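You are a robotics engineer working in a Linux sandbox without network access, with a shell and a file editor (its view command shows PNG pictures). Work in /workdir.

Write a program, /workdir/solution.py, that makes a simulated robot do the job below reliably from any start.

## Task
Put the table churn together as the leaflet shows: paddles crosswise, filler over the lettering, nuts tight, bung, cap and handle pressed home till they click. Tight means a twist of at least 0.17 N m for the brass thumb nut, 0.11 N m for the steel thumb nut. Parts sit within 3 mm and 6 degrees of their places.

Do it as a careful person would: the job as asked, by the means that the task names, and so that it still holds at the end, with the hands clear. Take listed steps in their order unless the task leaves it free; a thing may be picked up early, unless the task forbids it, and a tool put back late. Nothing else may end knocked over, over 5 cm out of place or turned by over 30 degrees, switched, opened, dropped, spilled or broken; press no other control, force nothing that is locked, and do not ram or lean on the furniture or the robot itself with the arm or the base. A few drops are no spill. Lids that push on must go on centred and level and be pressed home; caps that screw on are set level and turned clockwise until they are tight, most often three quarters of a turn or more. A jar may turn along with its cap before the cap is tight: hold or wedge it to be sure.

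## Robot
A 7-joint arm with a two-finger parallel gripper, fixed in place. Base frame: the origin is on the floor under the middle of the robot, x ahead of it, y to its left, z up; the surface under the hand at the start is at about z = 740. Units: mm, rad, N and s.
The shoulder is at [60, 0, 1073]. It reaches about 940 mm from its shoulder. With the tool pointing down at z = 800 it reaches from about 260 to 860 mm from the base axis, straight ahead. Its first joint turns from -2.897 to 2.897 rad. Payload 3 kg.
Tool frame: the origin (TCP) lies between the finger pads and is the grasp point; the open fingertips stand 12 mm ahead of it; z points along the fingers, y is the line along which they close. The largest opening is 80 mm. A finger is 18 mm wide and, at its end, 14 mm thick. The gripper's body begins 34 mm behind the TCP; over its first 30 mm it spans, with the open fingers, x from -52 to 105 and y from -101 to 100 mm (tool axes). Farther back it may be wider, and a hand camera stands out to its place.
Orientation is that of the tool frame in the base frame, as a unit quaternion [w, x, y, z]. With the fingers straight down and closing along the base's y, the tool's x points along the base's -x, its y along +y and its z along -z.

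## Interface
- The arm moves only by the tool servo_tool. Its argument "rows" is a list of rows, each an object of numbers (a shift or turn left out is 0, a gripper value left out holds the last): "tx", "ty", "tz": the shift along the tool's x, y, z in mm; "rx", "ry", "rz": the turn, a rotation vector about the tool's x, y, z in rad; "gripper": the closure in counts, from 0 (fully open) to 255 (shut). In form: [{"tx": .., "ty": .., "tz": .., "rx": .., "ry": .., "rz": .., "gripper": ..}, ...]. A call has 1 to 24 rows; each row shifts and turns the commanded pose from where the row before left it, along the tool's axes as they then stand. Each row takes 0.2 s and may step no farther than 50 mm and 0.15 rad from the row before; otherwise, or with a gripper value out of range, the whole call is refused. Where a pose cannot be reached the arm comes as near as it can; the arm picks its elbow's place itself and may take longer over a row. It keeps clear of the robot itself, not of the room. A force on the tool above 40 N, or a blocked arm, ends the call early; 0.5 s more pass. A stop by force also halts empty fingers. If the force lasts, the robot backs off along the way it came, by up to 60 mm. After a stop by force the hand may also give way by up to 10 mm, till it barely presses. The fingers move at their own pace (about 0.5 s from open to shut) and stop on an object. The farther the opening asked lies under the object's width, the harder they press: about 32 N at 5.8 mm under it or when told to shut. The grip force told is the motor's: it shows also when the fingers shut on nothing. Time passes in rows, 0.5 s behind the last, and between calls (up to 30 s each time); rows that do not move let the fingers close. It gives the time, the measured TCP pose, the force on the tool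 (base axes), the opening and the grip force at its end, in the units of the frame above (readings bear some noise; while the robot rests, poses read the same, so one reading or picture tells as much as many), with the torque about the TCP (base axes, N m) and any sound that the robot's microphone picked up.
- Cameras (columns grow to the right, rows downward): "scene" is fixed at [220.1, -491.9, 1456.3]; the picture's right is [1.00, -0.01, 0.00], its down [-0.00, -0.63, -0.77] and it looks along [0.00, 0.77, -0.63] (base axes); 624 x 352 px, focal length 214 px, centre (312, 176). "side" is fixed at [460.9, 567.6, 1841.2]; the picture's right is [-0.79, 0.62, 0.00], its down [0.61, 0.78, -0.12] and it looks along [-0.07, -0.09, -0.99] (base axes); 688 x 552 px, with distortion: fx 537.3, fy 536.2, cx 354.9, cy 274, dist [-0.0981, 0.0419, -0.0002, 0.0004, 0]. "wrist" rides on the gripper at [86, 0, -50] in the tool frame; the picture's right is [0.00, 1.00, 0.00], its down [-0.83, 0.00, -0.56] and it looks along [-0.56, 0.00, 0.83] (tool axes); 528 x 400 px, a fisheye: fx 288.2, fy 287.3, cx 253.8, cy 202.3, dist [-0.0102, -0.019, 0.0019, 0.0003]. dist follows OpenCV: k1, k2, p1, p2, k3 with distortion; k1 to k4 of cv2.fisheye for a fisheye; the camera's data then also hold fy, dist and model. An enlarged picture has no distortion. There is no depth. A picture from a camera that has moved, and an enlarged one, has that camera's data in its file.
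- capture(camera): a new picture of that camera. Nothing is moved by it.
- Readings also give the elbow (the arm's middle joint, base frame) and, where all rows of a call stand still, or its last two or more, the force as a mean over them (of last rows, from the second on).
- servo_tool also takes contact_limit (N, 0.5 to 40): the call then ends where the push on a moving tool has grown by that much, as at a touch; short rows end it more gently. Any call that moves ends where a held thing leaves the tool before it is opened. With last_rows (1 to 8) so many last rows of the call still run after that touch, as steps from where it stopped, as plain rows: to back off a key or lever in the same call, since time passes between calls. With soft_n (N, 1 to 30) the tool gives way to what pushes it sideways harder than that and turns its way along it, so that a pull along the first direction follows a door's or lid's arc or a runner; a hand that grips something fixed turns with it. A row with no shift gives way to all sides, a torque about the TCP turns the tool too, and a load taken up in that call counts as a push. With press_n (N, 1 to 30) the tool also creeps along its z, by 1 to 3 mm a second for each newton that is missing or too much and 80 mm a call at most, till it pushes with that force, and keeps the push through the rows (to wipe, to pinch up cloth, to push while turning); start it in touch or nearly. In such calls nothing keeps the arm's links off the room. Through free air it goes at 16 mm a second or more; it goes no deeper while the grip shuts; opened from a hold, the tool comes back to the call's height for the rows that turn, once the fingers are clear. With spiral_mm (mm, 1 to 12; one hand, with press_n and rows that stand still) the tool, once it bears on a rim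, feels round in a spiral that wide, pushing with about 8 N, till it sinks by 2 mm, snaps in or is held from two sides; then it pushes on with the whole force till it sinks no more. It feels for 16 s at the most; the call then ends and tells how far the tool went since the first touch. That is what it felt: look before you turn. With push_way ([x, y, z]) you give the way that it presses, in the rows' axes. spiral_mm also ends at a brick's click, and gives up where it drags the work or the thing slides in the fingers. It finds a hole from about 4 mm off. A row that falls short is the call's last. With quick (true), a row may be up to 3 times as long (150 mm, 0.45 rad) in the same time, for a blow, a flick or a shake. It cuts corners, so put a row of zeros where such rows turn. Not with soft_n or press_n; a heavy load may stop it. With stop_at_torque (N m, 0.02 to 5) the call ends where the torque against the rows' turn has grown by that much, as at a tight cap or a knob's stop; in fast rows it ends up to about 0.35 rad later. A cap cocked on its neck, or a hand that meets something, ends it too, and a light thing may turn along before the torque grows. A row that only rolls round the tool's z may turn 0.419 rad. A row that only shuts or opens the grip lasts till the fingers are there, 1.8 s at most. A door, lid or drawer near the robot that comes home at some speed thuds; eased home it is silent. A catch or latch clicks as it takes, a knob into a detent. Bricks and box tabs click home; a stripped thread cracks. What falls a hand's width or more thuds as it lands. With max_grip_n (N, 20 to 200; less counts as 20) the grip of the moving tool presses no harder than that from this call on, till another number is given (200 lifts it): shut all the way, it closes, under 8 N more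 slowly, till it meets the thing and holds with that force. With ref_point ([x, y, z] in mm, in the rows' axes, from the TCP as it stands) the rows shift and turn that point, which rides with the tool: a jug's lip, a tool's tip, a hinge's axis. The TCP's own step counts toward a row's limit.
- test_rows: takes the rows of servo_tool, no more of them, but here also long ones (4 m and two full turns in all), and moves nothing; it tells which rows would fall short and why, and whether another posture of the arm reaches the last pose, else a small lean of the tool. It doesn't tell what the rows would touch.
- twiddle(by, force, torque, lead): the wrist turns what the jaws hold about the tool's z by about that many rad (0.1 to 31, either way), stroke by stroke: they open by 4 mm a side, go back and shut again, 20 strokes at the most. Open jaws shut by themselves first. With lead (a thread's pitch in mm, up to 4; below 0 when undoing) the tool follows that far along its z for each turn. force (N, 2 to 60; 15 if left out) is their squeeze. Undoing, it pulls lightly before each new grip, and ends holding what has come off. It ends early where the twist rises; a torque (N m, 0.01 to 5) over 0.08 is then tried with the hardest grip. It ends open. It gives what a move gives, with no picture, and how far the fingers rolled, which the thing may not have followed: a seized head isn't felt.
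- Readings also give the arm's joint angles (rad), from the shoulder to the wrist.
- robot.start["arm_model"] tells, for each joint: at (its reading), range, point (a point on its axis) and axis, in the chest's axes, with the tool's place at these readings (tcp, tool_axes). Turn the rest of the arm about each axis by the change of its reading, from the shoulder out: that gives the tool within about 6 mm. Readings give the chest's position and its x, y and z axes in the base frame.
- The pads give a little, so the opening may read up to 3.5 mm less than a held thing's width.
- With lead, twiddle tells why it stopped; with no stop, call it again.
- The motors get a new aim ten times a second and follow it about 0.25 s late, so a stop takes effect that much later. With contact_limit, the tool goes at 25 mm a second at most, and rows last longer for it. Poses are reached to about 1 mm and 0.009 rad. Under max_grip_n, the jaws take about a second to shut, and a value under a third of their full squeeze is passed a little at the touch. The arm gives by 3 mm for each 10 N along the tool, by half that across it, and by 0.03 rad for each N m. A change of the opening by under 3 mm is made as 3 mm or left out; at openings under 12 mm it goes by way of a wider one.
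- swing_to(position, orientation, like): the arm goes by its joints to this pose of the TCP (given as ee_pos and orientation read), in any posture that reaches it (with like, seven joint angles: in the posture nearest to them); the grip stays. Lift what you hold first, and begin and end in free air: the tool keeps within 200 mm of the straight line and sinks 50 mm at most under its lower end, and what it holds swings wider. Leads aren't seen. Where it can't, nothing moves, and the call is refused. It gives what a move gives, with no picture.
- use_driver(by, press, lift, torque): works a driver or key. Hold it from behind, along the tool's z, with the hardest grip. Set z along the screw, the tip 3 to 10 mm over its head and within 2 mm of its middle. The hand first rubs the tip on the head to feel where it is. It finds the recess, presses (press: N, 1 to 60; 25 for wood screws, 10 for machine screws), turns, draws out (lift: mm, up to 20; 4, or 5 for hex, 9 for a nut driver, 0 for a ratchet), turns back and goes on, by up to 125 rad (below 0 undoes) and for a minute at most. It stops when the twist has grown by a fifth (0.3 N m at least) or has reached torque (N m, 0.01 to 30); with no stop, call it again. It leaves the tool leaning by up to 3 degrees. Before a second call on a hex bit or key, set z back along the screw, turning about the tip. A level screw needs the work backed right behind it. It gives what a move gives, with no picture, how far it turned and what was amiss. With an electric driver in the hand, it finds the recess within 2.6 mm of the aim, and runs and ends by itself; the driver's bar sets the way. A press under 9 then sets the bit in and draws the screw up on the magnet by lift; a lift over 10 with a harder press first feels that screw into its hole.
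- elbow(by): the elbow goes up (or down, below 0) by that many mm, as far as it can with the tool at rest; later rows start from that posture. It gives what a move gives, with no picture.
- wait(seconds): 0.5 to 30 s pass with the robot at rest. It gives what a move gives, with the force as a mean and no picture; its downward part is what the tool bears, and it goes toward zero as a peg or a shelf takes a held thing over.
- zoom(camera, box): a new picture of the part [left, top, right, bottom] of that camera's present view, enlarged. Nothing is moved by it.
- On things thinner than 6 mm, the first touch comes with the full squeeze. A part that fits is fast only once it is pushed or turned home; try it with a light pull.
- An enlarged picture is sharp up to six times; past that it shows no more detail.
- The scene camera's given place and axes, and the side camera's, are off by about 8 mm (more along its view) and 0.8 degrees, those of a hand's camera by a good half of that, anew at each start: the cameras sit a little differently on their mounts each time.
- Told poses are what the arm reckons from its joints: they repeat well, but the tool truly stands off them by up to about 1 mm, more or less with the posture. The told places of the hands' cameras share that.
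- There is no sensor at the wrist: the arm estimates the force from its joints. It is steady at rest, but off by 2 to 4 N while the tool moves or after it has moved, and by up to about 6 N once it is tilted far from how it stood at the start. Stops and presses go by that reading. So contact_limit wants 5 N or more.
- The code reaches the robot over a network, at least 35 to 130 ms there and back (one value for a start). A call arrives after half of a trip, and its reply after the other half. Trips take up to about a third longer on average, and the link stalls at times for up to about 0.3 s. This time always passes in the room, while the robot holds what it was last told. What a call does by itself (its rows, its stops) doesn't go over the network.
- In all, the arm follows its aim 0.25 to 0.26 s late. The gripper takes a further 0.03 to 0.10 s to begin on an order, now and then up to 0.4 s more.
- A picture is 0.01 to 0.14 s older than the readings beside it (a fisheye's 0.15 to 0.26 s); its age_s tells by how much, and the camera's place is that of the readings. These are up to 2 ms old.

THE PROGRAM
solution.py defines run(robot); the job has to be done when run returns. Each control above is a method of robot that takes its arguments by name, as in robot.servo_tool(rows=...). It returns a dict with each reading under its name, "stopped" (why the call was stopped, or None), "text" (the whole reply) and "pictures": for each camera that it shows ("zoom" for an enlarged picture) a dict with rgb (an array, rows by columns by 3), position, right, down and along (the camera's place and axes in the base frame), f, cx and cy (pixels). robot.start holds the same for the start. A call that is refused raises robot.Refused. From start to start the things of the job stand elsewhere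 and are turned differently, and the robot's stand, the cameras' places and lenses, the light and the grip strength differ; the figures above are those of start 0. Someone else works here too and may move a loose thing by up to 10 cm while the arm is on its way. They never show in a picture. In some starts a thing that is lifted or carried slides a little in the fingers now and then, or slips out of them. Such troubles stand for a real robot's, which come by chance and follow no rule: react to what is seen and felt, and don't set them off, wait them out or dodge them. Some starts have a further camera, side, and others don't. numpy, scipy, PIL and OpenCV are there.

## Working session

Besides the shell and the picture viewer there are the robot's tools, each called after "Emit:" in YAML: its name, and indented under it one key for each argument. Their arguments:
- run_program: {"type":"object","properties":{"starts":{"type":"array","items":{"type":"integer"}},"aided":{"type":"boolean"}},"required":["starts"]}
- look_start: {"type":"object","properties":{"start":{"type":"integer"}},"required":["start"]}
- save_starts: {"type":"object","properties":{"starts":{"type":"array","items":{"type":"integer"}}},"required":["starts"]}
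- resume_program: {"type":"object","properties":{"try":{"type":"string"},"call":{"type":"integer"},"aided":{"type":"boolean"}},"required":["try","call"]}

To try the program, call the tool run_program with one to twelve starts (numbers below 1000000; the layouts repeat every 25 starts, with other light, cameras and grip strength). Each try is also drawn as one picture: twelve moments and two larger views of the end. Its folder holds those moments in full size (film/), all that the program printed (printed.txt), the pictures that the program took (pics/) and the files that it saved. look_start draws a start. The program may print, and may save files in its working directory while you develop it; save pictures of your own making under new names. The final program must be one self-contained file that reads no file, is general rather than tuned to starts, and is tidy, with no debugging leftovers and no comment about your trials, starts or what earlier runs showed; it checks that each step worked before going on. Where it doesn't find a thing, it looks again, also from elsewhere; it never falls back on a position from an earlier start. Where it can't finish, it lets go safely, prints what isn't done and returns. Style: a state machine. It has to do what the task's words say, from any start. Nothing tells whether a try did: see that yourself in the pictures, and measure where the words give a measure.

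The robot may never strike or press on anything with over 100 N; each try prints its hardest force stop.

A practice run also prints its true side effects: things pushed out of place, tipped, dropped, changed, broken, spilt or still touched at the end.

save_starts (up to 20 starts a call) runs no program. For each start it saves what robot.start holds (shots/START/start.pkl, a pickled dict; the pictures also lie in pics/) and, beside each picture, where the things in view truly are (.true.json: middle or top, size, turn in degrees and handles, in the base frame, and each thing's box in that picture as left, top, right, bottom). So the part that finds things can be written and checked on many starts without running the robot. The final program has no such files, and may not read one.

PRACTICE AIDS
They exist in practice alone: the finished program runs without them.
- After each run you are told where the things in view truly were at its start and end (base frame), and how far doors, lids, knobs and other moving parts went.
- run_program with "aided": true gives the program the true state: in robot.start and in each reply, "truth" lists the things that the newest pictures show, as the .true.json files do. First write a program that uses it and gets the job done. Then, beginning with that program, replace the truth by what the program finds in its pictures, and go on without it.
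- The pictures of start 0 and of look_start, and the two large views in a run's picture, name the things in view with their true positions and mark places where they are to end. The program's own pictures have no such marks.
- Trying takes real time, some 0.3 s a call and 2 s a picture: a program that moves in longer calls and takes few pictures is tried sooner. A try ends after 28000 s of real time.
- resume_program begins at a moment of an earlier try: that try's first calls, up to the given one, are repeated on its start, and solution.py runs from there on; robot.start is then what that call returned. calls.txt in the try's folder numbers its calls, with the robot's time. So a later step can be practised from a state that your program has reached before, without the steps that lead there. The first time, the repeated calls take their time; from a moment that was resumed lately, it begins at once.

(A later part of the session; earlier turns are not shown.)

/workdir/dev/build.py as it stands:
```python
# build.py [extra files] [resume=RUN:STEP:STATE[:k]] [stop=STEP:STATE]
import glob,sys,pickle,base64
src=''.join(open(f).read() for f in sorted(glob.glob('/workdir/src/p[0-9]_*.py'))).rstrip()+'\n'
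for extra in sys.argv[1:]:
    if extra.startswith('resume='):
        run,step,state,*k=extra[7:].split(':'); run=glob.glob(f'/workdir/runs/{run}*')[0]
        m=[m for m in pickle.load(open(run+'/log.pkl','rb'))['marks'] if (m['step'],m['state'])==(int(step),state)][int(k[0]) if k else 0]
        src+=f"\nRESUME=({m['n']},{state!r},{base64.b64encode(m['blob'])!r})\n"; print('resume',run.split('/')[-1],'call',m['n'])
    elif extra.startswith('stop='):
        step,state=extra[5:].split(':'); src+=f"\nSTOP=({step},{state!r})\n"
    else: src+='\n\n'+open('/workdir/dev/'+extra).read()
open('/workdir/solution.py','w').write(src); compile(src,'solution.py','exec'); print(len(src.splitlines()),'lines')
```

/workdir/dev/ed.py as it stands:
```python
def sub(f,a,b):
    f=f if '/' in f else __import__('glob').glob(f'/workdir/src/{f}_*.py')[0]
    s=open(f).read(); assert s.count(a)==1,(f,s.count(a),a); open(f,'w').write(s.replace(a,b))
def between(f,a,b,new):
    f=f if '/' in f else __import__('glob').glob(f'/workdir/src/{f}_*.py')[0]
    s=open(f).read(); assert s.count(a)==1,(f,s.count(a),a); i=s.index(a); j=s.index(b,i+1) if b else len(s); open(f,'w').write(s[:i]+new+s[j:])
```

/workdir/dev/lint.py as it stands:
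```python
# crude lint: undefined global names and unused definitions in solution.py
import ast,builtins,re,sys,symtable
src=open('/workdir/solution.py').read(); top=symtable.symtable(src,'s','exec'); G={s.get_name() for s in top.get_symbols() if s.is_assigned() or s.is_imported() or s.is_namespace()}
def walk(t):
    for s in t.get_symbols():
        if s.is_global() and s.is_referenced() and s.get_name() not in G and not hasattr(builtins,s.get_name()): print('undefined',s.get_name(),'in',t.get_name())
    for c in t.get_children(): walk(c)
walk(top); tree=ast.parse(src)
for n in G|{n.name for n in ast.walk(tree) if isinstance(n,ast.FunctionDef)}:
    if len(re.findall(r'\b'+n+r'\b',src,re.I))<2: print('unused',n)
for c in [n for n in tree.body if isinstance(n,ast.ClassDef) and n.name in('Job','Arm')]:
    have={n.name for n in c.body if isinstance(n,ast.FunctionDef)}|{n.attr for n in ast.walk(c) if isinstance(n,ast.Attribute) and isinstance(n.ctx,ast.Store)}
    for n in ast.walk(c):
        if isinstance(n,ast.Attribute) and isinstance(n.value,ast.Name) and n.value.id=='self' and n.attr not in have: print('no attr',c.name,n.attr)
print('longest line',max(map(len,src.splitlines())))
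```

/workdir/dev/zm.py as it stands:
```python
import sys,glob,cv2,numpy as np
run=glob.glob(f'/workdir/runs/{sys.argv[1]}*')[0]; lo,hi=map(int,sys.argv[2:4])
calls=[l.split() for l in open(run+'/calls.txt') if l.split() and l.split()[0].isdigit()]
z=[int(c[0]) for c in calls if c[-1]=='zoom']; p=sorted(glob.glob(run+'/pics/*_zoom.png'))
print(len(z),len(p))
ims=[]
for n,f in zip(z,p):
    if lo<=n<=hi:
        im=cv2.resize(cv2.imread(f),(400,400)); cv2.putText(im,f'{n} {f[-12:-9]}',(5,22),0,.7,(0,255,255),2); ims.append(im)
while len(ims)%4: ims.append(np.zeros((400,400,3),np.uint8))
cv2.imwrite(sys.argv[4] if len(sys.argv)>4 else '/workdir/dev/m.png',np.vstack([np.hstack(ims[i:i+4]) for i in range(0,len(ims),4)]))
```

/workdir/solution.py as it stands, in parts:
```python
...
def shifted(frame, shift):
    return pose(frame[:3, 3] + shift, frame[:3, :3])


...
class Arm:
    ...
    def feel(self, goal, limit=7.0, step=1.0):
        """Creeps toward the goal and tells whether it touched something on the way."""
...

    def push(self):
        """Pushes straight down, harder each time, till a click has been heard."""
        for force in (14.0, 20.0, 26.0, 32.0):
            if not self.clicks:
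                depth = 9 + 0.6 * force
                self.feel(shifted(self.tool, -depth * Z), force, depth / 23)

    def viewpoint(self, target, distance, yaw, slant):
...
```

```bash
cd /workdir/dev; cat > e13.py <<'E'
from ed import *
sub('p3','''    def push(self):
        """Pushes straight down, harder each time, till a click has been heard."""
        for force in (14.0, 20.0, 26.0, 32.0):
            if not self.clicks:
                depth = 9 + 0.6 * force
                self.feel(shifted(self.tool, -depth * Z), force, depth / 23)
''','''    def bear_down(self, force):
        depth = 9 + 0.6 * force
        self.feel(shifted(self.tool, -depth * Z), force, depth / 23)

    def push(self):
        """Pushes straight down, harder each time, till a click is heard; as that may come early, one more push follows."""
        for force in (14.0, 20.0, 26.0, 32.0):
            if not self.clicks:
                self.bear_down(force)
            if self.clicks:
                self.bear_down(min(force, 26.0))
                return
''')
E
python3 e13.py; python3 build.py; python3 lint.py; cp ../solution.py clean_v4.py; cp -r ../src src_bak11; diff clean_v3.py clean_v4.py
```

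```text
2213 lines
longest line 143
884a885,888
>     def bear_down(self, force):
>         depth = 9 + 0.6 * force
>         self.feel(shifted(self.tool, -depth * Z), force, depth / 23)
> 
886c890
<         """Pushes straight down, harder each time, till a click has been heard."""
---
>         """Pushes straight down, harder each time, till a click is heard; as that may come early, one more push follows."""
889,890c893,896
<                 depth = 9 + 0.6 * force
<                 self.feel(shifted(self.tool, -depth * Z), force, depth / 23)
---
>                 self.bear_down(force)
>             if self.clicks:
>                 self.bear_down(min(force, 26.0))
>                 return
```

Emit:
run_program:
  starts: [137,138,139,141,143,144]

```text
start 137: the program ran to its end; ended at 2018 s after 837 calls; force stops 0; side effects: none; picture: runs/071_start137/film.png
truly, at the start (base frame, mm): churn crock middle [634.0, 393.0, 804.0], turned 48.0 degrees; churn spindle middle [484.0, 561.0, 821.0], turned -4.0 degrees; churn paddle middle [332.0, 512.0, 752.0], turned 140.0 degrees; churn paddle middle [349.0, 623.0, 752.0], turned 114.0 degrees; paddle collar middle [133.0, 578.0, 747.0], turned 84.0 degrees; churn lid middle [757.0, 272.0, 767.0], turned -149.0 degrees; churn pinion middle [430.0, 344.0, 750.0], turned 139.0 degrees; crank wheel middle [599.0, 162.0, 760.0], turned -131.0 degrees; brass thumb nut middle [452.0, 420.0, 747.0], turned 4.0 degrees; brass thumb nut middle [572.0, 263.0, 747.0], turned 31.0 degrees; spindle cap middle [341.0, 419.0, 748.0], turned 150.0 degrees; steel thumb nut middle [928.0, 120.0, 746.0], turned 86.0 degrees; crank handle middle [658.0, 51.0, 750.0], turned -80.0 degrees; filler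 bung middle [550.0, 515.0, 752.0], turned -178.0 degrees; spindle holder middle [485.0, 565.0, 749.0], turned -19.0 degrees
truly, at the end (base frame, mm): churn crock middle [630.0, 391.0, 804.0], turned 47.0 degrees; churn spindle middle [630.0, 391.0, 824.0], turned -42.0 degrees; churn paddle middle [630.0, 391.0, 782.0], turned 48.0 degrees; churn paddle middle [630.0, 391.0, 820.0], turned 138.0 degrees; churn lid middle [631.0, 390.0, 867.0], turned 47.0 degrees; churn pinion middle [631.0, 391.0, 872.0], turned 48.0 degrees; crank wheel middle [597.0, 421.0, 882.0], turned -19.0 degrees; brass thumb nut middle [684.0, 448.0, 859.0], turned -29.0 degrees; brass thumb nut middle [577.0, 334.0, 859.0], turned -19.0 degrees; spindle cap middle [630.0, 391.0, 897.0], turned 138.0 degrees; steel thumb nut middle [597.0, 422.0, 889.0], turned -95.0 degrees; crank handle middle [623.0, 413.0, 907.0], turned -49.0 degrees; filler bung middle [658.0, 365.0, 852.0], turned -12.0 degrees; table churn leaflet middle [774.0, 586.0, 873.0], turned -40.0 degrees; spindle holder middle [485.0, 565.0, 749.0], turned -19.0 degrees
first paddle: the part is not where it was seen
wheel: the part has slipped out of the fingers
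The churn is put together.

start 138: the program ran to its end; ended at 1916 s after 796 calls; force stops 0; side effects: none; picture: runs/071_start138/film.png
truly, at the start (base frame, mm): churn crock middle [397.0, 524.0, 804.0], turned -45.0 degrees; churn spindle middle [455.0, 637.0, 821.0], turned 4.0 degrees; churn paddle middle [128.0, 702.0, 752.0], turned -91.0 degrees; churn paddle middle [269.0, 766.0, 752.0], turned 128.0 degrees; paddle collar middle [321.0, 625.0, 747.0], turned -22.0 degrees; churn lid middle [633.0, 303.0, 767.0], turned -138.0 degrees; churn pinion middle [222.0, 640.0, 750.0], turned -19.0 degrees; crank wheel middle [626.0, 464.0, 760.0], turned -137.0 degrees; brass thumb nut middle [499.0, 554.0, 747.0], turned 32.0 degrees; brass thumb nut middle [290.0, 378.0, 747.0], turned 73.0 degrees; spindle cap middle [251.0, 549.0, 748.0], turned 42.0 degrees; steel thumb nut middle [448.0, 336.0, 746.0], turned -19.0 degrees; crank handle middle [799.0, 249.0, 750.0], turned 91.0 degrees; filler bung middle [331.0, 453.0, 752.0], turned 48.0 degrees; spindle holder middle [456.0, 641.0, 749.0], turned -11.0 degrees
truly, at the end (base frame, mm): churn crock middle [393.0, 525.0, 804.0], turned -43.0 degrees; churn spindle middle [393.0, 525.0, 824.0], turned -42.0 degrees; churn paddle middle [393.0, 525.0, 782.0], turned -42.0 degrees; churn paddle middle [393.0, 525.0, 820.0], turned 47.0 degrees; paddle collar middle [393.0, 525.0, 801.0], turned -100.0 degrees; churn lid middle [393.0, 525.0, 867.0], turned -43.0 degrees; churn pinion middle [393.0, 525.0, 872.0], turned -42.0 degrees; crank wheel middle [424.0, 558.0, 882.0], turned -98.0 degrees; brass thumb nut middle [336.0, 578.0, 859.0], turned -26.0 degrees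; brass thumb nut middle [450.0, 472.0, 859.0], turned 124.0 degrees; spindle cap middle [393.0, 525.0, 897.0], turned 105.0 degrees; steel thumb nut middle [424.0, 559.0, 889.0], turned -4.0 degrees; crank handle middle [420.0, 531.0, 907.0], turned 81.0 degrees; filler bung middle [367.0, 498.0, 852.0], turned 95.0 degrees; spindle holder middle [456.0, 640.0, 749.0], turned -11.0 degrees; table churn leaflet middle [568.0, 792.0, 873.0], turned -47.0 degrees
The churn is put together.

start 139: the program ran to its end; ended at 2117 s after 846 calls; force stops 0; side effects: none; picture: runs/071_start139/film.png
truly, at the start (base frame, mm): churn crock middle [614.0, 395.0, 804.0], turned -119.0 degrees; churn spindle middle [502.0, 584.0, 821.0], turned 4.0 degrees; churn paddle middle [447.0, 493.0, 752.0], turned 109.0 degrees; churn paddle middle [254.0, 508.0, 752.0], turned 60.0 degrees; paddle collar middle [451.0, 657.0, 747.0], turned 106.0 degrees; churn lid middle [808.0, 217.0, 767.0], turned -52.0 degrees; churn pinion middle [395.0, 290.0, 750.0], turned 0.0 degrees; crank wheel middle [632.0, 168.0, 760.0], turned 106.0 degrees; brass thumb nut middle [485.0, 712.0, 747.0], turned 104.0 degrees; brass thumb nut middle [512.0, 282.0, 747.0], turned -2.0 degrees; spindle cap middle [412.0, 439.0, 748.0], turned -169.0 degrees; steel thumb nut middle [689.0, 107.0, 746.0], turned -92.0 degrees; crank handle middle [428.0, 224.0, 750.0], turned 91.0 degrees; filler bung middle [669.0, 260.0, 752.0], turned 147.0 degrees
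truly, at the end (base frame, mm): churn crock middle [615.0, 397.0, 804.0], turned -118.0 degrees; churn spindle middle [614.0, 397.0, 824.0], turned -27.0 degrees; churn paddle middle [615.0, 397.0, 820.0], turned -26.0 degrees; churn paddle middle [615.0, 397.0, 782.0], turned 64.0 degrees; paddle collar middle [614.0, 398.0, 801.0], turned 94.0 degrees; churn lid middle [614.0, 398.0, 867.0], turned -118.0 degrees; churn pinion middle [614.0, 397.0, 872.0], turned 63.0 degrees; crank wheel middle [655.0, 376.0, 882.0], turned 175.0 degrees; brass thumb nut middle [652.0, 466.0, 859.0], turned -103.0 degrees; brass thumb nut middle [578.0, 328.0, 859.0], turned -10.0 degrees; spindle cap middle [614.0, 397.0, 897.0], turned 179.0 degrees; steel thumb nut middle [655.0, 376.0, 889.0], turned -102.0 degrees; crank handle middle [628.0, 378.0, 907.0], turned 40.0 degrees; filler bung middle [582.0, 415.0, 852.0], turned 16.0 degrees; table churn leaflet middle [771.0, 570.0, 873.0], turned -39.0 degrees; spindle holder middle [502.0, 587.0, 749.0], turned -11.0 degrees
second brass nut: the part has slipped out of the fingers
second brass nut: the nut was not turned: the grip shut on nothing
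The churn is put together.

start 141: the program ran to its end; ended at 1859 s after 770 calls; force stops 1, the hardest at 40 N; side effects: none; picture: runs/071_start141/film.png
truly, at the start (base frame, mm): churn crock middle [573.0, 452.0, 804.0], turned 106.0 degrees; churn spindle middle [486.0, 615.0, 821.0], turned -19.0 degrees; churn paddle middle [279.0, 690.0, 752.0], turned 78.0 degrees; churn paddle middle [135.0, 599.0, 752.0], turned 96.0 degrees; paddle collar middle [424.0, 535.0, 747.0], turned -175.0 degrees; churn lid middle [716.0, 193.0, 767.0], turned 179.0 degrees; churn pinion middle [381.0, 635.0, 750.0], turned -104.0 degrees; crank wheel middle [600.0, 45.0, 760.0], turned -99.0 degrees; brass thumb nut middle [166.0, 699.0, 747.0], turned -61.0 degrees; brass thumb nut middle [569.0, 131.0, 747.0], turned -113.0 degrees; spindle cap middle [435.0, 722.0, 748.0], turned 78.0 degrees; steel thumb nut middle [790.0, 74.0, 746.0], turned 71.0 degrees; crank handle middle [491.0, 301.0, 750.0], turned -88.0 degrees; filler bung middle [326.0, 495.0, 752.0], turned -120.0 degrees
truly, at the end (base frame, mm): churn crock middle [572.0, 446.0, 804.0], turned 107.0 degrees; churn spindle middle [572.0, 446.0, 824.0], turned 16.0 degrees; churn paddle middle [572.0, 445.0, 820.0], turned 16.0 degrees; churn paddle middle [572.0, 446.0, 782.0], turned 106.0 degrees; paddle collar middle [572.0, 445.0, 801.0], turned 141.0 degrees; churn lid middle [572.0, 446.0, 867.0], turned 107.0 degrees; churn pinion middle [572.0, 446.0, 872.0], turned -164.0 degrees; crank wheel middle [528.0, 433.0, 882.0], turned 42.0 degrees; brass thumb nut middle [594.0, 371.0, 859.0], turned -85.0 degrees; brass thumb nut middle [550.0, 521.0, 859.0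], turned -49.0 degrees; spindle cap middle [572.0, 446.0, 897.0], turned 125.0 degrees; steel thumb nut middle [528.0, 433.0, 889.0], turned 104.0 degrees; crank handle middle [548.0, 451.0, 907.0], turned -112.0 degrees; filler bung middle [608.0, 457.0, 852.0], turned 167.0 degrees; spindle holder middle [488.0, 617.0, 749.0], turned -34.0 degrees; table churn leaflet middle [746.0, 633.0, 873.0], turned -50.0 degrees
The churn is put together.

start 143: the program ran to its end; ended at 1986 s after 824 calls; force stops 0; side effects: none; picture: runs/071_start143/film.png
truly, at the start (base frame, mm): churn crock middle [542.0, 341.0, 804.0], turned -36.0 degrees; churn spindle middle [462.0, 481.0, 821.0], turned -55.0 degrees; churn paddle middle [279.0, 706.0, 752.0], turned -165.0 degrees; churn paddle middle [571.0, 483.0, 752.0], turned -40.0 degrees; paddle collar middle [356.0, 299.0, 747.0], turned 126.0 degrees; churn lid middle [715.0, 38.0, 767.0], turned 141.0 degrees; churn pinion middle [280.0, 431.0, 750.0], turned 28.0 degrees; crank wheel middle [623.0, 190.0, 760.0], turned -109.0 degrees; brass thumb nut middle [479.0, 704.0, 747.0], turned 1.0 degrees; brass thumb nut middle [712.0, 387.0, 747.0], turned 177.0 degrees; spindle cap middle [475.0, 254.0, 748.0], turned -154.0 degrees; steel thumb nut middle [534.0, 155.0, 746.0], turned 134.0 degrees; crank handle middle [567.0, 85.0, 750.0], turned 41.0 degrees; filler bung middle [534.0, 572.0, 752.0], turned -28.0 degrees
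truly, at the end (base frame, mm): churn crock middle [539.0, 340.0, 804.0], turned -36.0 degrees; churn spindle middle [539.0, 340.0, 824.0], turned -125.0 degrees; churn paddle middle [539.0, 340.0, 820.0], turned -125.0 degrees; churn paddle middle [539.0, 340.0, 782.0], turned -35.0 degrees; paddle collar middle [538.0, 340.0, 801.0], turned 105.0 degrees; churn lid middle [539.0, 340.0, 867.0], turned -36.0 degrees; churn pinion middle [539.0, 340.0, 872.0], turned -35.0 degrees; crank wheel middle [566.0, 377.0, 882.0], turned -100.0 degrees; brass thumb nut middle [476.0, 386.0, 859.0], turned 98.0 degrees; brass thumb nut middle [602.0, 294.0, 859.0], turned 70.0 degrees; spindle cap middle [539.0, 340.0, 897.0], turned -144.0 degrees; steel thumb nut middle [566.0, 377.0, 889.0], turned 130.0 degrees; crank handle middle [561.0, 350.0, 907.0], turned -43.0 degrees; filler bung middle [517.0, 310.0, 852.0], turned -33.0 degrees; spindle holder middle [466.0, 482.0, 749.0], turned -70.0 degrees; table churn leaflet middle [792.0, 514.0, 873.0], turned -47.0 degrees
pinion: the part has slipped out of the fingers
The churn is put together.

start 144: the program ran to its end; ended at 1771 s after 725 calls; force stops 0; side effects: none; picture: runs/071_start144/film.png
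truly, at the start (base frame, mm): churn crock middle [574.0, 326.0, 804.0], turned 53.0 degrees; churn spindle middle [502.0, 458.0, 821.0], turned -11.0 degrees; churn paddle middle [457.0, 678.0, 752.0], turned 105.0 degrees; churn paddle middle [325.0, 474.0, 752.0], turned -62.0 degrees; paddle collar middle [362.0, 395.0, 747.0], turned -128.0 degrees; churn lid middle [798.0, 226.0, 767.0], turned 71.0 degrees; churn pinion middle [661.0, 512.0, 750.0], turned -126.0 degrees; crank wheel middle [693.0, 93.0, 760.0], turned -160.0 degrees; brass thumb nut middle [365.0, 527.0, 747.0], turned 45.0 degrees; brass thumb nut middle [749.0, -19.0, 747.0], turned -132.0 degrees; spindle cap middle [221.0, 450.0, 748.0], turned 163.0 degrees; steel thumb nut middle [608.0, 133.0, 746.0], turned 176.0 degrees; crank handle middle [544.0, 155.0, 750.0], turned 30.0 degrees; filler bung middle [414.0, 297.0, 752.0], turned -151.0 degrees
truly, at the end (base frame, mm): churn crock middle [570.0, 322.0, 804.0], turned 52.0 degrees; churn spindle middle [570.0, 322.0, 824.0], turned -37.0 degrees; churn paddle middle [570.0, 322.0, 820.0], turned 144.0 degrees; churn paddle middle [570.0, 322.0, 782.0], turned -126.0 degrees; paddle collar middle [570.0, 322.0, 801.0], turned -153.0 degrees; churn lid middle [571.0, 321.0, 867.0], turned 52.0 degrees; churn pinion middle [570.0, 322.0, 872.0], turned -37.0 degrees; crank wheel middle [535.0, 349.0, 882.0], turned -10.0 degrees; brass thumb nut middle [619.0, 383.0, 859.0], turned -16.0 degrees; brass thumb nut middle [522.0, 260.0, 859.0], turned -113.0 degrees; spindle cap middle [570.0, 322.0, 897.0], turned 127.0 degrees; steel thumb nut middle [535.0, 350.0, 889.0], turned 164.0 degrees; crank handle middle [561.0,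 345.0, 907.0], turned 12.0 degrees; filler bung middle [600.0, 298.0, 852.0], turned 155.0 degrees; spindle holder middle [505.0, 461.0, 749.0], turned -26.0 degrees; table churn leaflet middle [773.0, 601.0, 873.0], turned -43.0 degrees
The churn is put together.
```

```bash
cd /workdir; cmp solution.py dev/clean_v4.py && echo same
```

```text
same
```

Emit:
run_program:
  starts: [145,146,147,148,150,153]

```text
start 145: the program ran to its end; ended at 1885 s after 761 calls; force stops 0; side effects: none; picture: runs/072_start145/film.png
truly, at the start (base frame, mm): churn crock middle [611.0, -95.0, 804.0], turned 89.0 degrees; churn spindle middle [648.0, 53.0, 821.0], turned -69.0 degrees; churn paddle middle [651.0, 247.0, 752.0], turned -66.0 degrees; churn paddle middle [459.0, 50.0, 752.0], turned 54.0 degrees; paddle collar middle [653.0, 163.0, 747.0], turned -24.0 degrees; churn lid middle [716.0, -313.0, 767.0], turned -77.0 degrees; churn pinion middle [564.0, 303.0, 750.0], turned 133.0 degrees; crank wheel middle [753.0, -79.0, 760.0], turned -78.0 degrees; brass thumb nut middle [542.0, 73.0, 747.0], turned -3.0 degrees; brass thumb nut middle [481.0, -416.0, 747.0], turned -168.0 degrees; spindle cap middle [762.0, 74.0, 748.0], turned -98.0 degrees; steel thumb nut middle [474.0, -351.0, 746.0], turned 12.0 degrees; crank handle middle [539.0, -479.0, 750.0], turned 172.0 degrees; filler bung middle [489.0, 258.0, 752.0], turned -90.0 degrees; spindle holder middle [653.0, 53.0, 749.0], turned -84.0 degrees
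truly, at the end (base frame, mm): churn crock middle [561.0, -102.0, 804.0], turned 88.0 degrees; churn spindle middle [561.0, -102.0, 824.0], turned -92.0 degrees; churn paddle middle [561.0, -102.0, 820.0], turned 178.0 degrees; churn paddle middle [561.0, -103.0, 782.0], turned 87.0 degrees; paddle collar middle [562.0, -103.0, 801.0], turned -58.0 degrees; churn lid middle [562.0, -103.0, 867.0], turned 88.0 degrees; churn pinion middle [561.0, -103.0, 872.0], turned 88.0 degrees; crank wheel middle [516.0, -101.0, 882.0], turned 22.0 degrees; brass thumb nut middle [564.0, -24.0, 859.0], turned 96.0 degrees; brass thumb nut middle [559.0, -180.0, 859.0], turned 99.0 degrees; spindle cap middle [561.0, -102.0, 897.0], turned -114.0 degrees; steel thumb nut middle [516.0, -101.0, 889.0], turned 43.0 degrees; crank handle middle [541.0, -91.0, 907.0], turned -146.0 degrees; filler bung middle [599.0, -104.0, 852.0], turned -152.0 degrees; spindle holder middle [652.0, 53.0, 749.0], turned -84.0 degrees; table churn leaflet middle [911.0, -65.0, 873.0], turned -90.0 degrees
The churn is put together.

start 146: the program ran to its end; ended at 1973 s after 816 calls; force stops 0; side effects: none; picture: runs/072_start146/film.png
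truly, at the start (base frame, mm): churn crock middle [506.0, 490.0, 804.0], turned 133.0 degrees; churn spindle middle [357.0, 622.0, 821.0], turned -42.0 degrees; churn paddle middle [278.0, 583.0, 752.0], turned -52.0 degrees; churn paddle middle [326.0, 466.0, 752.0], turned 22.0 degrees; paddle collar middle [386.0, 371.0, 747.0], turned -166.0 degrees; churn lid middle [856.0, 196.0, 767.0], turned -141.0 degrees; churn pinion middle [512.0, 623.0, 750.0], turned -100.0 degrees; crank wheel middle [515.0, 173.0, 760.0], turned -66.0 degrees; brass thumb nut middle [613.0, 234.0, 747.0], turned 68.0 degrees; brass thumb nut middle [406.0, 428.0, 747.0], turned 173.0 degrees; spindle cap middle [216.0, 436.0, 748.0], turned -94.0 degrees; steel thumb nut middle [559.0, 110.0, 746.0], turned 95.0 degrees; crank handle middle [466.0, 344.0, 750.0], turned -165.0 degrees; filler bung middle [635.0, 315.0, 752.0], turned 59.0 degrees
truly, at the end (base frame, mm): churn crock middle [510.0, 487.0, 804.0], turned 133.0 degrees; churn spindle middle [510.0, 486.0, 824.0], turned -45.0 degrees; churn paddle middle [510.0, 487.0, 820.0], turned -135.0 degrees; churn paddle middle [510.0, 486.0, 782.0], turned 135.0 degrees; paddle collar middle [510.0, 486.0, 801.0], turned -167.0 degrees; churn lid middle [511.0, 487.0, 867.0], turned 133.0 degrees; churn pinion middle [510.0, 486.0, 872.0], turned 45.0 degrees; crank wheel middle [477.0, 456.0, 882.0], turned 67.0 degrees; brass thumb nut middle [563.0, 430.0, 859.0], turned 126.0 degrees; brass thumb nut middle [456.0, 543.0, 859.0], turned -94.0 degrees; spindle cap middle [510.0, 486.0, 897.0], turned -110.0 degrees; steel thumb nut middle [477.0, 455.0, 889.0], turned 138.0 degrees; crank handle middle [488.0,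 480.0, 907.0], turned -101.0 degrees; filler bung middle [538.0, 512.0, 852.0], turned 58.0 degrees; spindle holder middle [359.0, 624.0, 749.0], turned -57.0 degrees; table churn leaflet middle [767.0, 603.0, 873.0], turned -46.0 degrees
spindle: the part has slipped out of the fingers
The churn is put together.

start 147: the program ran to its end; ended at 1943 s after 830 calls; force stops 1, the hardest at 40 N; side effects: none; picture: runs/072_start147/film.png
truly, at the start (base frame, mm): churn crock middle [577.0, 329.0, 804.0], turned 46.0 degrees; churn spindle middle [454.0, 540.0, 821.0], turned -15.0 degrees; churn paddle middle [573.0, 630.0, 752.0], turned -146.0 degrees; churn paddle middle [708.0, 468.0, 752.0], turned -89.0 degrees; paddle collar middle [382.0, 382.0, 747.0], turned -78.0 degrees; churn lid middle [841.0, 193.0, 767.0], turned 53.0 degrees; churn pinion middle [395.0, 783.0, 750.0], turned 75.0 degrees; crank wheel middle [838.0, -12.0, 760.0], turned 57.0 degrees; brass thumb nut middle [605.0, 194.0, 747.0], turned -54.0 degrees; brass thumb nut middle [719.0, 26.0, 747.0], turned -158.0 degrees; spindle cap middle [412.0, 334.0, 748.0], turned 47.0 degrees; steel thumb nut middle [767.0, 304.0, 746.0], turned -123.0 degrees; crank handle middle [742.0, 92.0, 750.0], turned -177.0 degrees; filler bung middle [610.0, 130.0, 752.0], turned 154.0 degrees
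truly, at the end (base frame, mm): churn crock middle [573.0, 326.0, 804.0], turned 43.0 degrees; churn spindle middle [573.0, 326.0, 824.0], turned -46.0 degrees; churn paddle middle [573.0, 326.0, 820.0], turned -46.0 degrees; churn paddle middle [573.0, 325.0, 782.0], turned -136.0 degrees; paddle collar middle [573.0, 326.0, 801.0], turned -93.0 degrees; churn lid middle [573.0, 325.0, 867.0], turned 44.0 degrees; churn pinion middle [574.0, 326.0, 872.0], turned 44.0 degrees; crank wheel middle [542.0, 358.0, 882.0], turned -13.0 degrees; brass thumb nut middle [630.0, 379.0, 859.0], turned -124.0 degrees; brass thumb nut middle [517.0, 272.0, 859.0], turned -173.0 degrees; spindle cap middle [573.0, 326.0, 897.0], turned 61.0 degrees; steel thumb nut middle [542.0, 359.0, 889.0], turned -164.0 degrees; crank handle middle [569.0, 352.0, 907.0], turned 85.0 degrees; filler bung middle [599.0, 298.0, 852.0], turned -103.0 degrees; spindle holder middle [456.0, 543.0, 749.0], turned -30.0 degrees; table churn leaflet middle [906.0, 554.0, 873.0], turned -47.0 degrees
handle: the part has slipped out of the fingers
The churn is put together.

start 148: the program ran to its end; ended at 1835 s after 715 calls; force stops 0; side effects: none; picture: runs/072_start148/film.png
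truly, at the start (base frame, mm): churn crock middle [475.0, 486.0, 804.0], turned -39.0 degrees; churn spindle middle [358.0, 594.0, 821.0], turned -45.0 degrees; churn paddle middle [303.0, 507.0, 752.0], turned -124.0 degrees; churn paddle middle [201.0, 554.0, 752.0], turned 116.0 degrees; paddle collar middle [417.0, 314.0, 747.0], turned 139.0 degrees; churn lid middle [636.0, 293.0, 767.0], turned -48.0 degrees; churn pinion middle [313.0, 644.0, 750.0], turned 163.0 degrees; crank wheel middle [647.0, -15.0, 760.0], turned -119.0 degrees; brass thumb nut middle [224.0, 734.0, 747.0], turned -19.0 degrees; brass thumb nut middle [670.0, 84.0, 747.0], turned 119.0 degrees; spindle cap middle [125.0, 500.0, 748.0], turned 128.0 degrees; steel thumb nut middle [474.0, 324.0, 746.0], turned -21.0 degrees; crank handle middle [780.0, 222.0, 750.0], turned -20.0 degrees; filler bung middle [459.0, 166.0, 752.0], turned 56.0 degrees
truly, at the end (base frame, mm): churn crock middle [475.0, 484.0, 804.0], turned -41.0 degrees; churn spindle middle [475.0, 484.0, 824.0], turned -130.0 degrees; churn paddle middle [475.0, 485.0, 782.0], turned -40.0 degrees; churn paddle middle [475.0, 484.0, 820.0], turned 49.0 degrees; paddle collar middle [475.0, 484.0, 801.0], turned 143.0 degrees; churn lid middle [475.0, 484.0, 867.0], turned -41.0 degrees; churn pinion middle [475.0, 484.0, 872.0], turned 140.0 degrees; crank wheel middle [504.0, 518.0, 882.0], turned -105.0 degrees; brass thumb nut middle [416.0, 535.0, 859.0], turned -18.0 degrees; brass thumb nut middle [534.0, 433.0, 859.0], turned -140.0 degrees; spindle cap middle [475.0, 484.0, 897.0], turned 88.0 degrees; steel thumb nut middle [505.0, 519.0, 889.0], turned -11.0 degrees; crank handle middle [497.0,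 492.0, 907.0], turned 76.0 degrees; filler bung middle [450.0, 456.0, 852.0], turned 60.0 degrees; table churn leaflet middle [590.0, 713.0, 873.0], turned -39.0 degrees; spindle holder middle [362.0, 596.0, 749.0], turned -60.0 degrees
The churn is put together.

start 150: the program ran to its end; ended at 2143 s after 900 calls; force stops 0; side effects: none; picture: runs/072_start150/film.png
truly, at the start (base frame, mm): churn crock middle [515.0, 509.0, 804.0], turned 175.0 degrees; churn spindle middle [382.0, 635.0, 821.0], turned -47.0 degrees; churn paddle middle [331.0, 786.0, 752.0], turned -46.0 degrees; churn paddle middle [176.0, 628.0, 752.0], turned 133.0 degrees; paddle collar middle [449.0, 331.0, 747.0], turned 157.0 degrees; churn lid middle [674.0, 219.0, 767.0], turned 151.0 degrees; churn pinion middle [321.0, 610.0, 750.0], turned 135.0 degrees; crank wheel middle [511.0, 284.0, 760.0], turned -122.0 degrees; brass thumb nut middle [329.0, 537.0, 747.0], turned -165.0 degrees; brass thumb nut middle [420.0, 373.0, 747.0], turned 63.0 degrees; spindle cap middle [256.0, 510.0, 748.0], turned -86.0 degrees; steel thumb nut middle [652.0, 55.0, 746.0], turned -98.0 degrees; crank handle middle [771.0, 378.0, 750.0], turned 174.0 degrees; filler bung middle [253.0, 424.0, 752.0], turned -74.0 degrees
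truly, at the end (base frame, mm): churn crock middle [527.0, 507.0, 804.0], turned 173.0 degrees; churn spindle middle [527.0, 507.0, 824.0], turned -83.0 degrees; churn paddle middle [527.0, 507.0, 820.0], turned -85.0 degrees; churn paddle middle [527.0, 506.0, 782.0], turned 5.0 degrees; paddle collar middle [527.0, 506.0, 801.0], turned 178.0 degrees; churn lid middle [527.0, 506.0, 867.0], turned 173.0 degrees; churn pinion middle [527.0, 507.0, 872.0], turned 97.0 degrees; crank wheel middle [522.0, 461.0, 882.0], turned 117.0 degrees; brass thumb nut middle [604.0, 498.0, 859.0], turned 17.0 degrees; brass thumb nut middle [449.0, 516.0, 859.0], turned -30.0 degrees; spindle cap middle [527.0, 507.0, 897.0], turned -109.0 degrees; steel thumb nut middle [522.0, 461.0, 889.0], turned -36.0 degrees; crank handle middle [509.0, 485.0, 907.0], turned -47.0 degrees; filler bung middle [532.0, 543.0, 852.0], turned -81.0 degrees; table churn leaflet middle [715.0, 647.0, 873.0], turned -45.0 degrees; spindle holder middle [386.0, 637.0, 749.0], turned -62.0 degrees
lid: the part has slipped out of the fingers
pinion: the part has slipped out of the fingers
The churn is put together.

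start 153: the program ran to its end; ended at 2232 s after 939 calls; force stops 0; side effects: none; picture: runs/072_start153/film.png
truly, at the start (base frame, mm): churn crock middle [479.0, 275.0, 804.0], turned 3.0 degrees; churn spindle middle [402.0, 563.0, 821.0], turned -24.0 degrees; churn paddle middle [182.0, 595.0, 752.0], turned 123.0 degrees; churn paddle middle [387.0, 731.0, 752.0], turned 148.0 degrees; paddle collar middle [618.0, 387.0, 747.0], turned -94.0 degrees; churn lid middle [742.0, 234.0, 767.0], turned 37.0 degrees; churn pinion middle [366.0, 475.0, 750.0], turned -68.0 degrees; crank wheel middle [684.0, 18.0, 760.0], turned -72.0 degrees; brass thumb nut middle [659.0, 435.0, 747.0], turned -21.0 degrees; brass thumb nut middle [214.0, 329.0, 747.0], turned -101.0 degrees; spindle cap middle [481.0, 491.0, 748.0], turned -129.0 degrees; steel thumb nut middle [613.0, 153.0, 746.0], turned -75.0 degrees; crank handle middle [593.0, 65.0, 750.0], turned 64.0 degrees; filler bung middle [410.0, 437.0, 752.0], turned -57.0 degrees; spindle holder middle [405.0, 566.0, 749.0], turned -40.0 degrees
truly, at the end (base frame, mm): churn crock middle [478.0, 270.0, 804.0], turned 6.0 degrees; churn spindle middle [478.0, 270.0, 824.0], turned 7.0 degrees; churn paddle middle [478.0, 270.0, 782.0], turned 9.0 degrees; churn paddle middle [477.0, 270.0, 820.0], turned 99.0 degrees; paddle collar middle [477.0, 270.0, 801.0], turned -76.0 degrees; churn lid middle [478.0, 270.0, 867.0], turned 6.0 degrees; churn pinion middle [478.0, 270.0, 872.0], turned -83.0 degrees; crank wheel middle [472.0, 315.0, 882.0], turned -58.0 degrees; brass thumb nut middle [401.0, 262.0, 859.0], turned -94.0 degrees; brass thumb nut middle [556.0, 278.0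, 859.0], turned 145.0 degrees; spindle cap middle [478.0, 270.0, 897.0], turned -152.0 degrees; steel thumb nut middle [472.0, 316.0, 889.0], turned -20.0 degrees; crank handle middle [487.0, 292.0, 907.0], turned -13.0 degrees; filler bung middle [482.0, 233.0, 852.0], turned -36.0 degrees; spindle holder middle [404.0, 566.0, 749.0], turned -39.0 degrees; table churn leaflet middle [700.0, 588.0, 873.0], turned -43.0 degrees
first paddle: the part has slipped out of the fingers
second paddle: the part has slipped out of the fingers
first brass nut: the part is not where it was seen
wheel: the part has slipped out of the fingers
The churn is put together.
```

View /workdir/runs/072_start153/film.png

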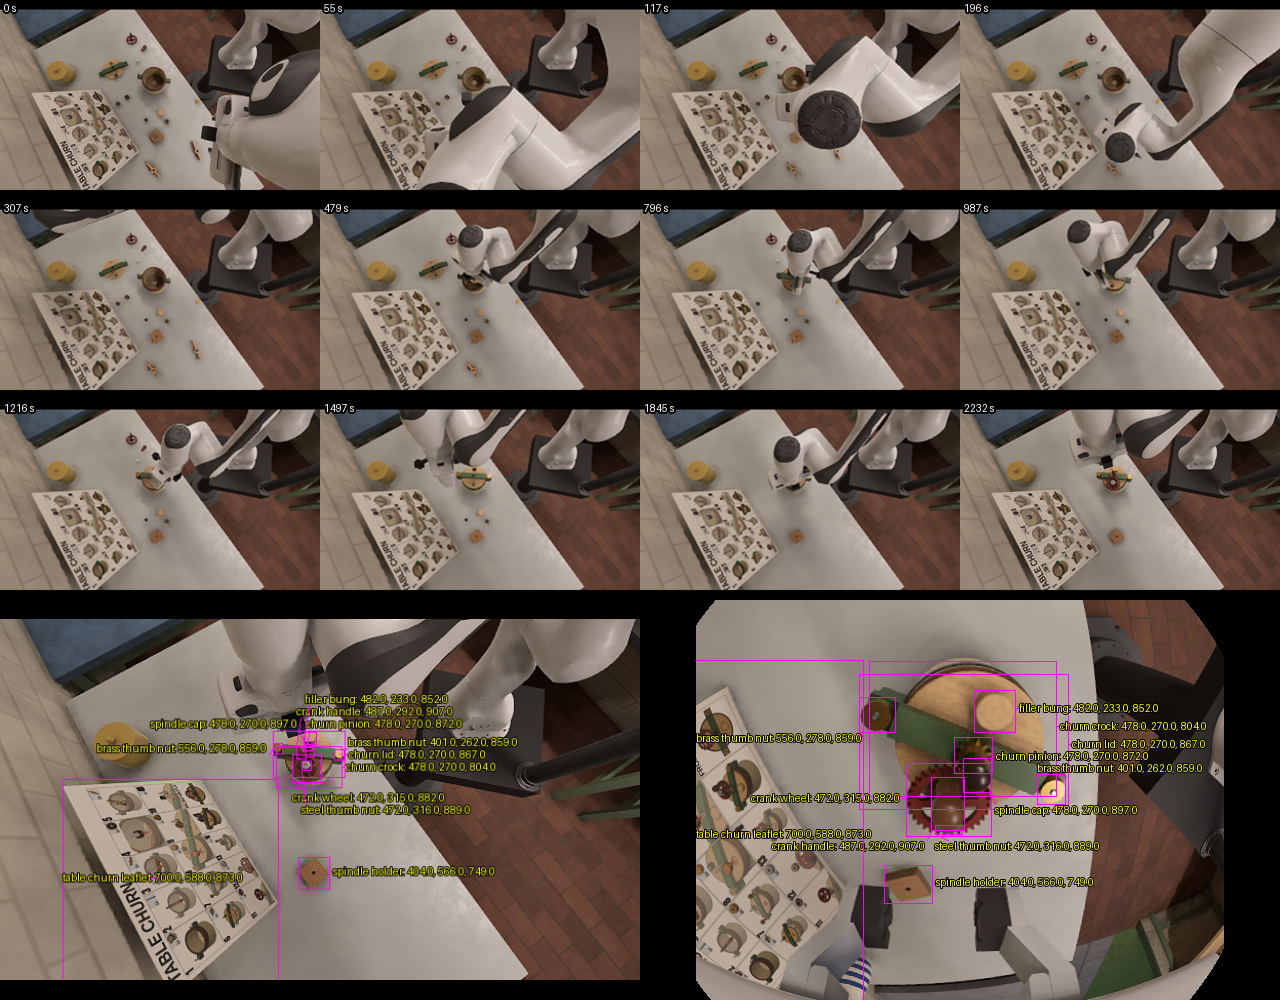

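```bash
cd /workdir; cmp solution.py dev/clean_v4.py && cmp solution.py runs/072_start153/solution.py && cmp solution.py runs/071_start137/solution.py && echo "final file = validated file"; grep -nE "open\(|pickle|truth|imwrite|np\.load|import os|import sys|TODO|debug|trial|earlier run" solution.py; grep -n "print(" solution.py; cat runs/07[12]_*/printed.txt | sed 's/^[a-z ]*: //' | sort | uniq -c; grep -l slipped runs/07[12]_*/printed.txt | wc -l; cd dev; python3 zm.py 072_start145 0 2000 /tmp/all.png; python3 - <<'E'
import glob,cv2,numpy as np
ims=[]
for r in sorted(glob.glob('/workdir/runs/07[12]_start*')):
    im=cv2.resize(cv2.imread(sorted(glob.glob(r+'/pics/*_zoom.png'))[-3]),(380,380)); cv2.putText(im,r[-3:],(5,24),0,.8,(0,255,255),2); ims.append(im)
cv2.imwrite('m.png',np.vstack([np.hstack(ims[i:i+4]) for i in range(0,12,4)]))
E
```

```text
final file = validated file
1138:def footprint(thing):
1349:                print(f'{self.step.name}: {trouble}')
1703:        self.identify(self.table.patches() + [footprint(t) for t in gone if not self.table.cover(t.cloud).any()])
1746:            print(f'{self.step.name}: the part does not come to stand well')
2074:                    print(f'{step.name}: the other nut binds')
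2208:        print(f'Not done: {", ".join(undone)}.' if undone else 'The churn is put together.')
     12 The churn is put together.
      1 the nut was not turned: the grip shut on nothing
     10 the part has slipped out of the fingers
      2 the part is not where it was seen
7
138 138
```

View /workdir/dev/m.png

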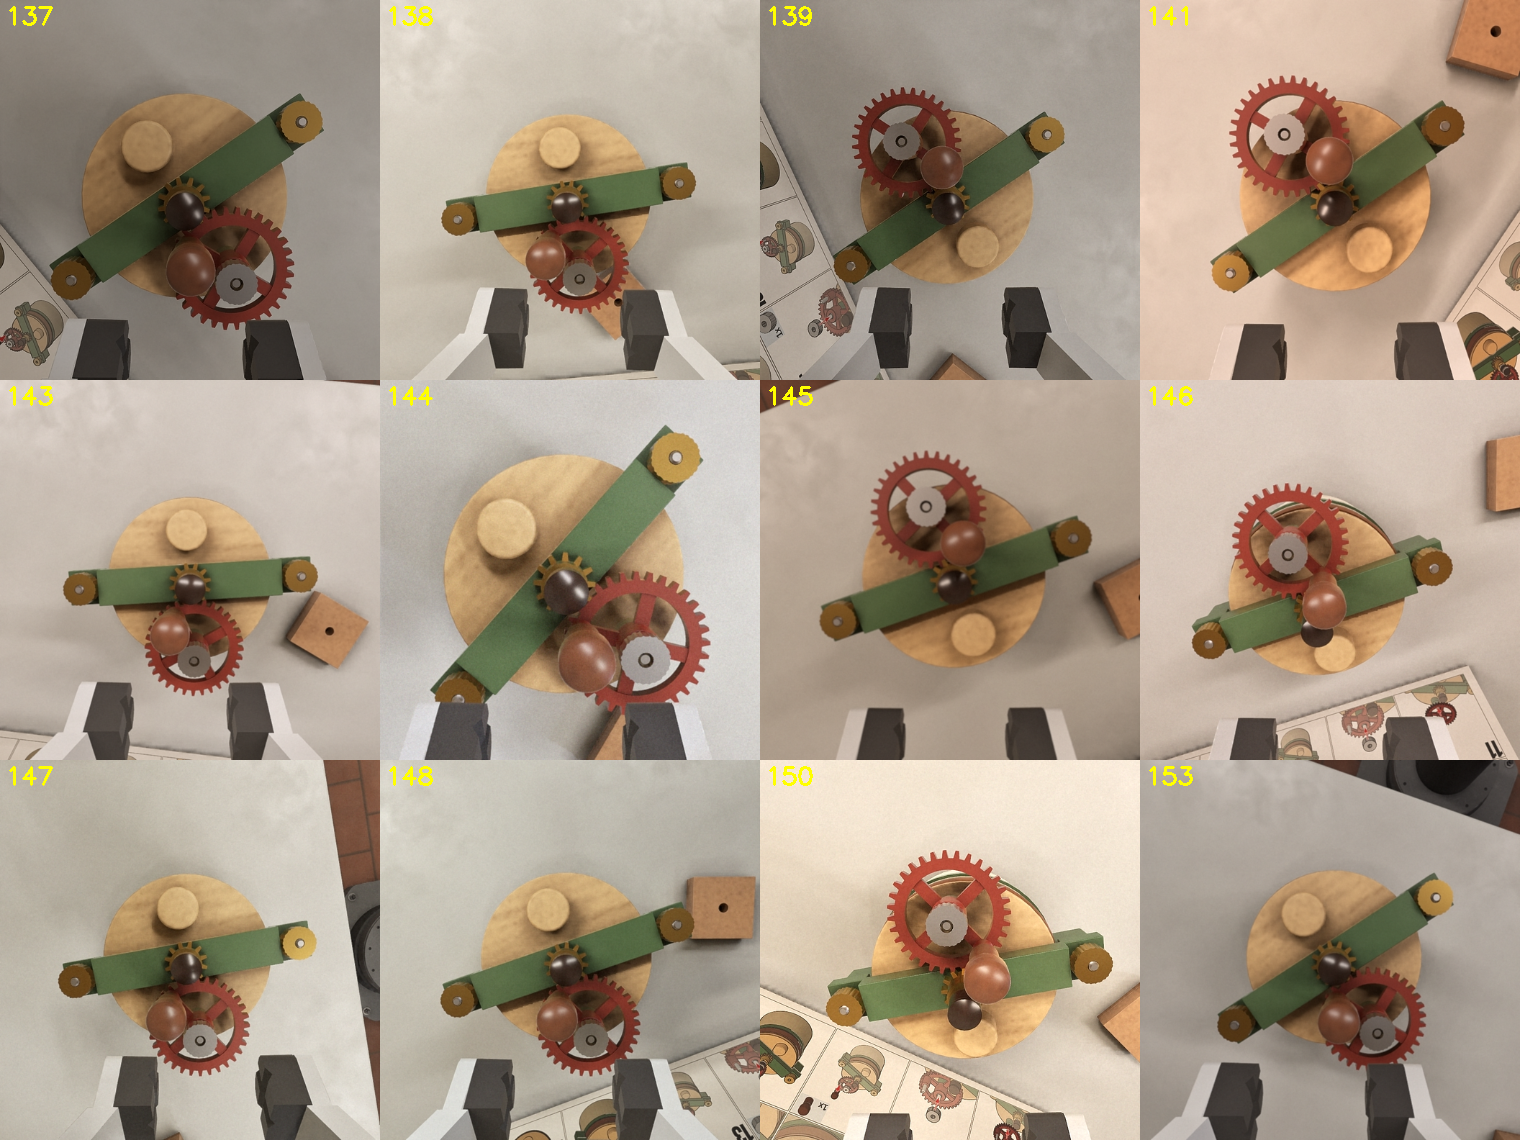

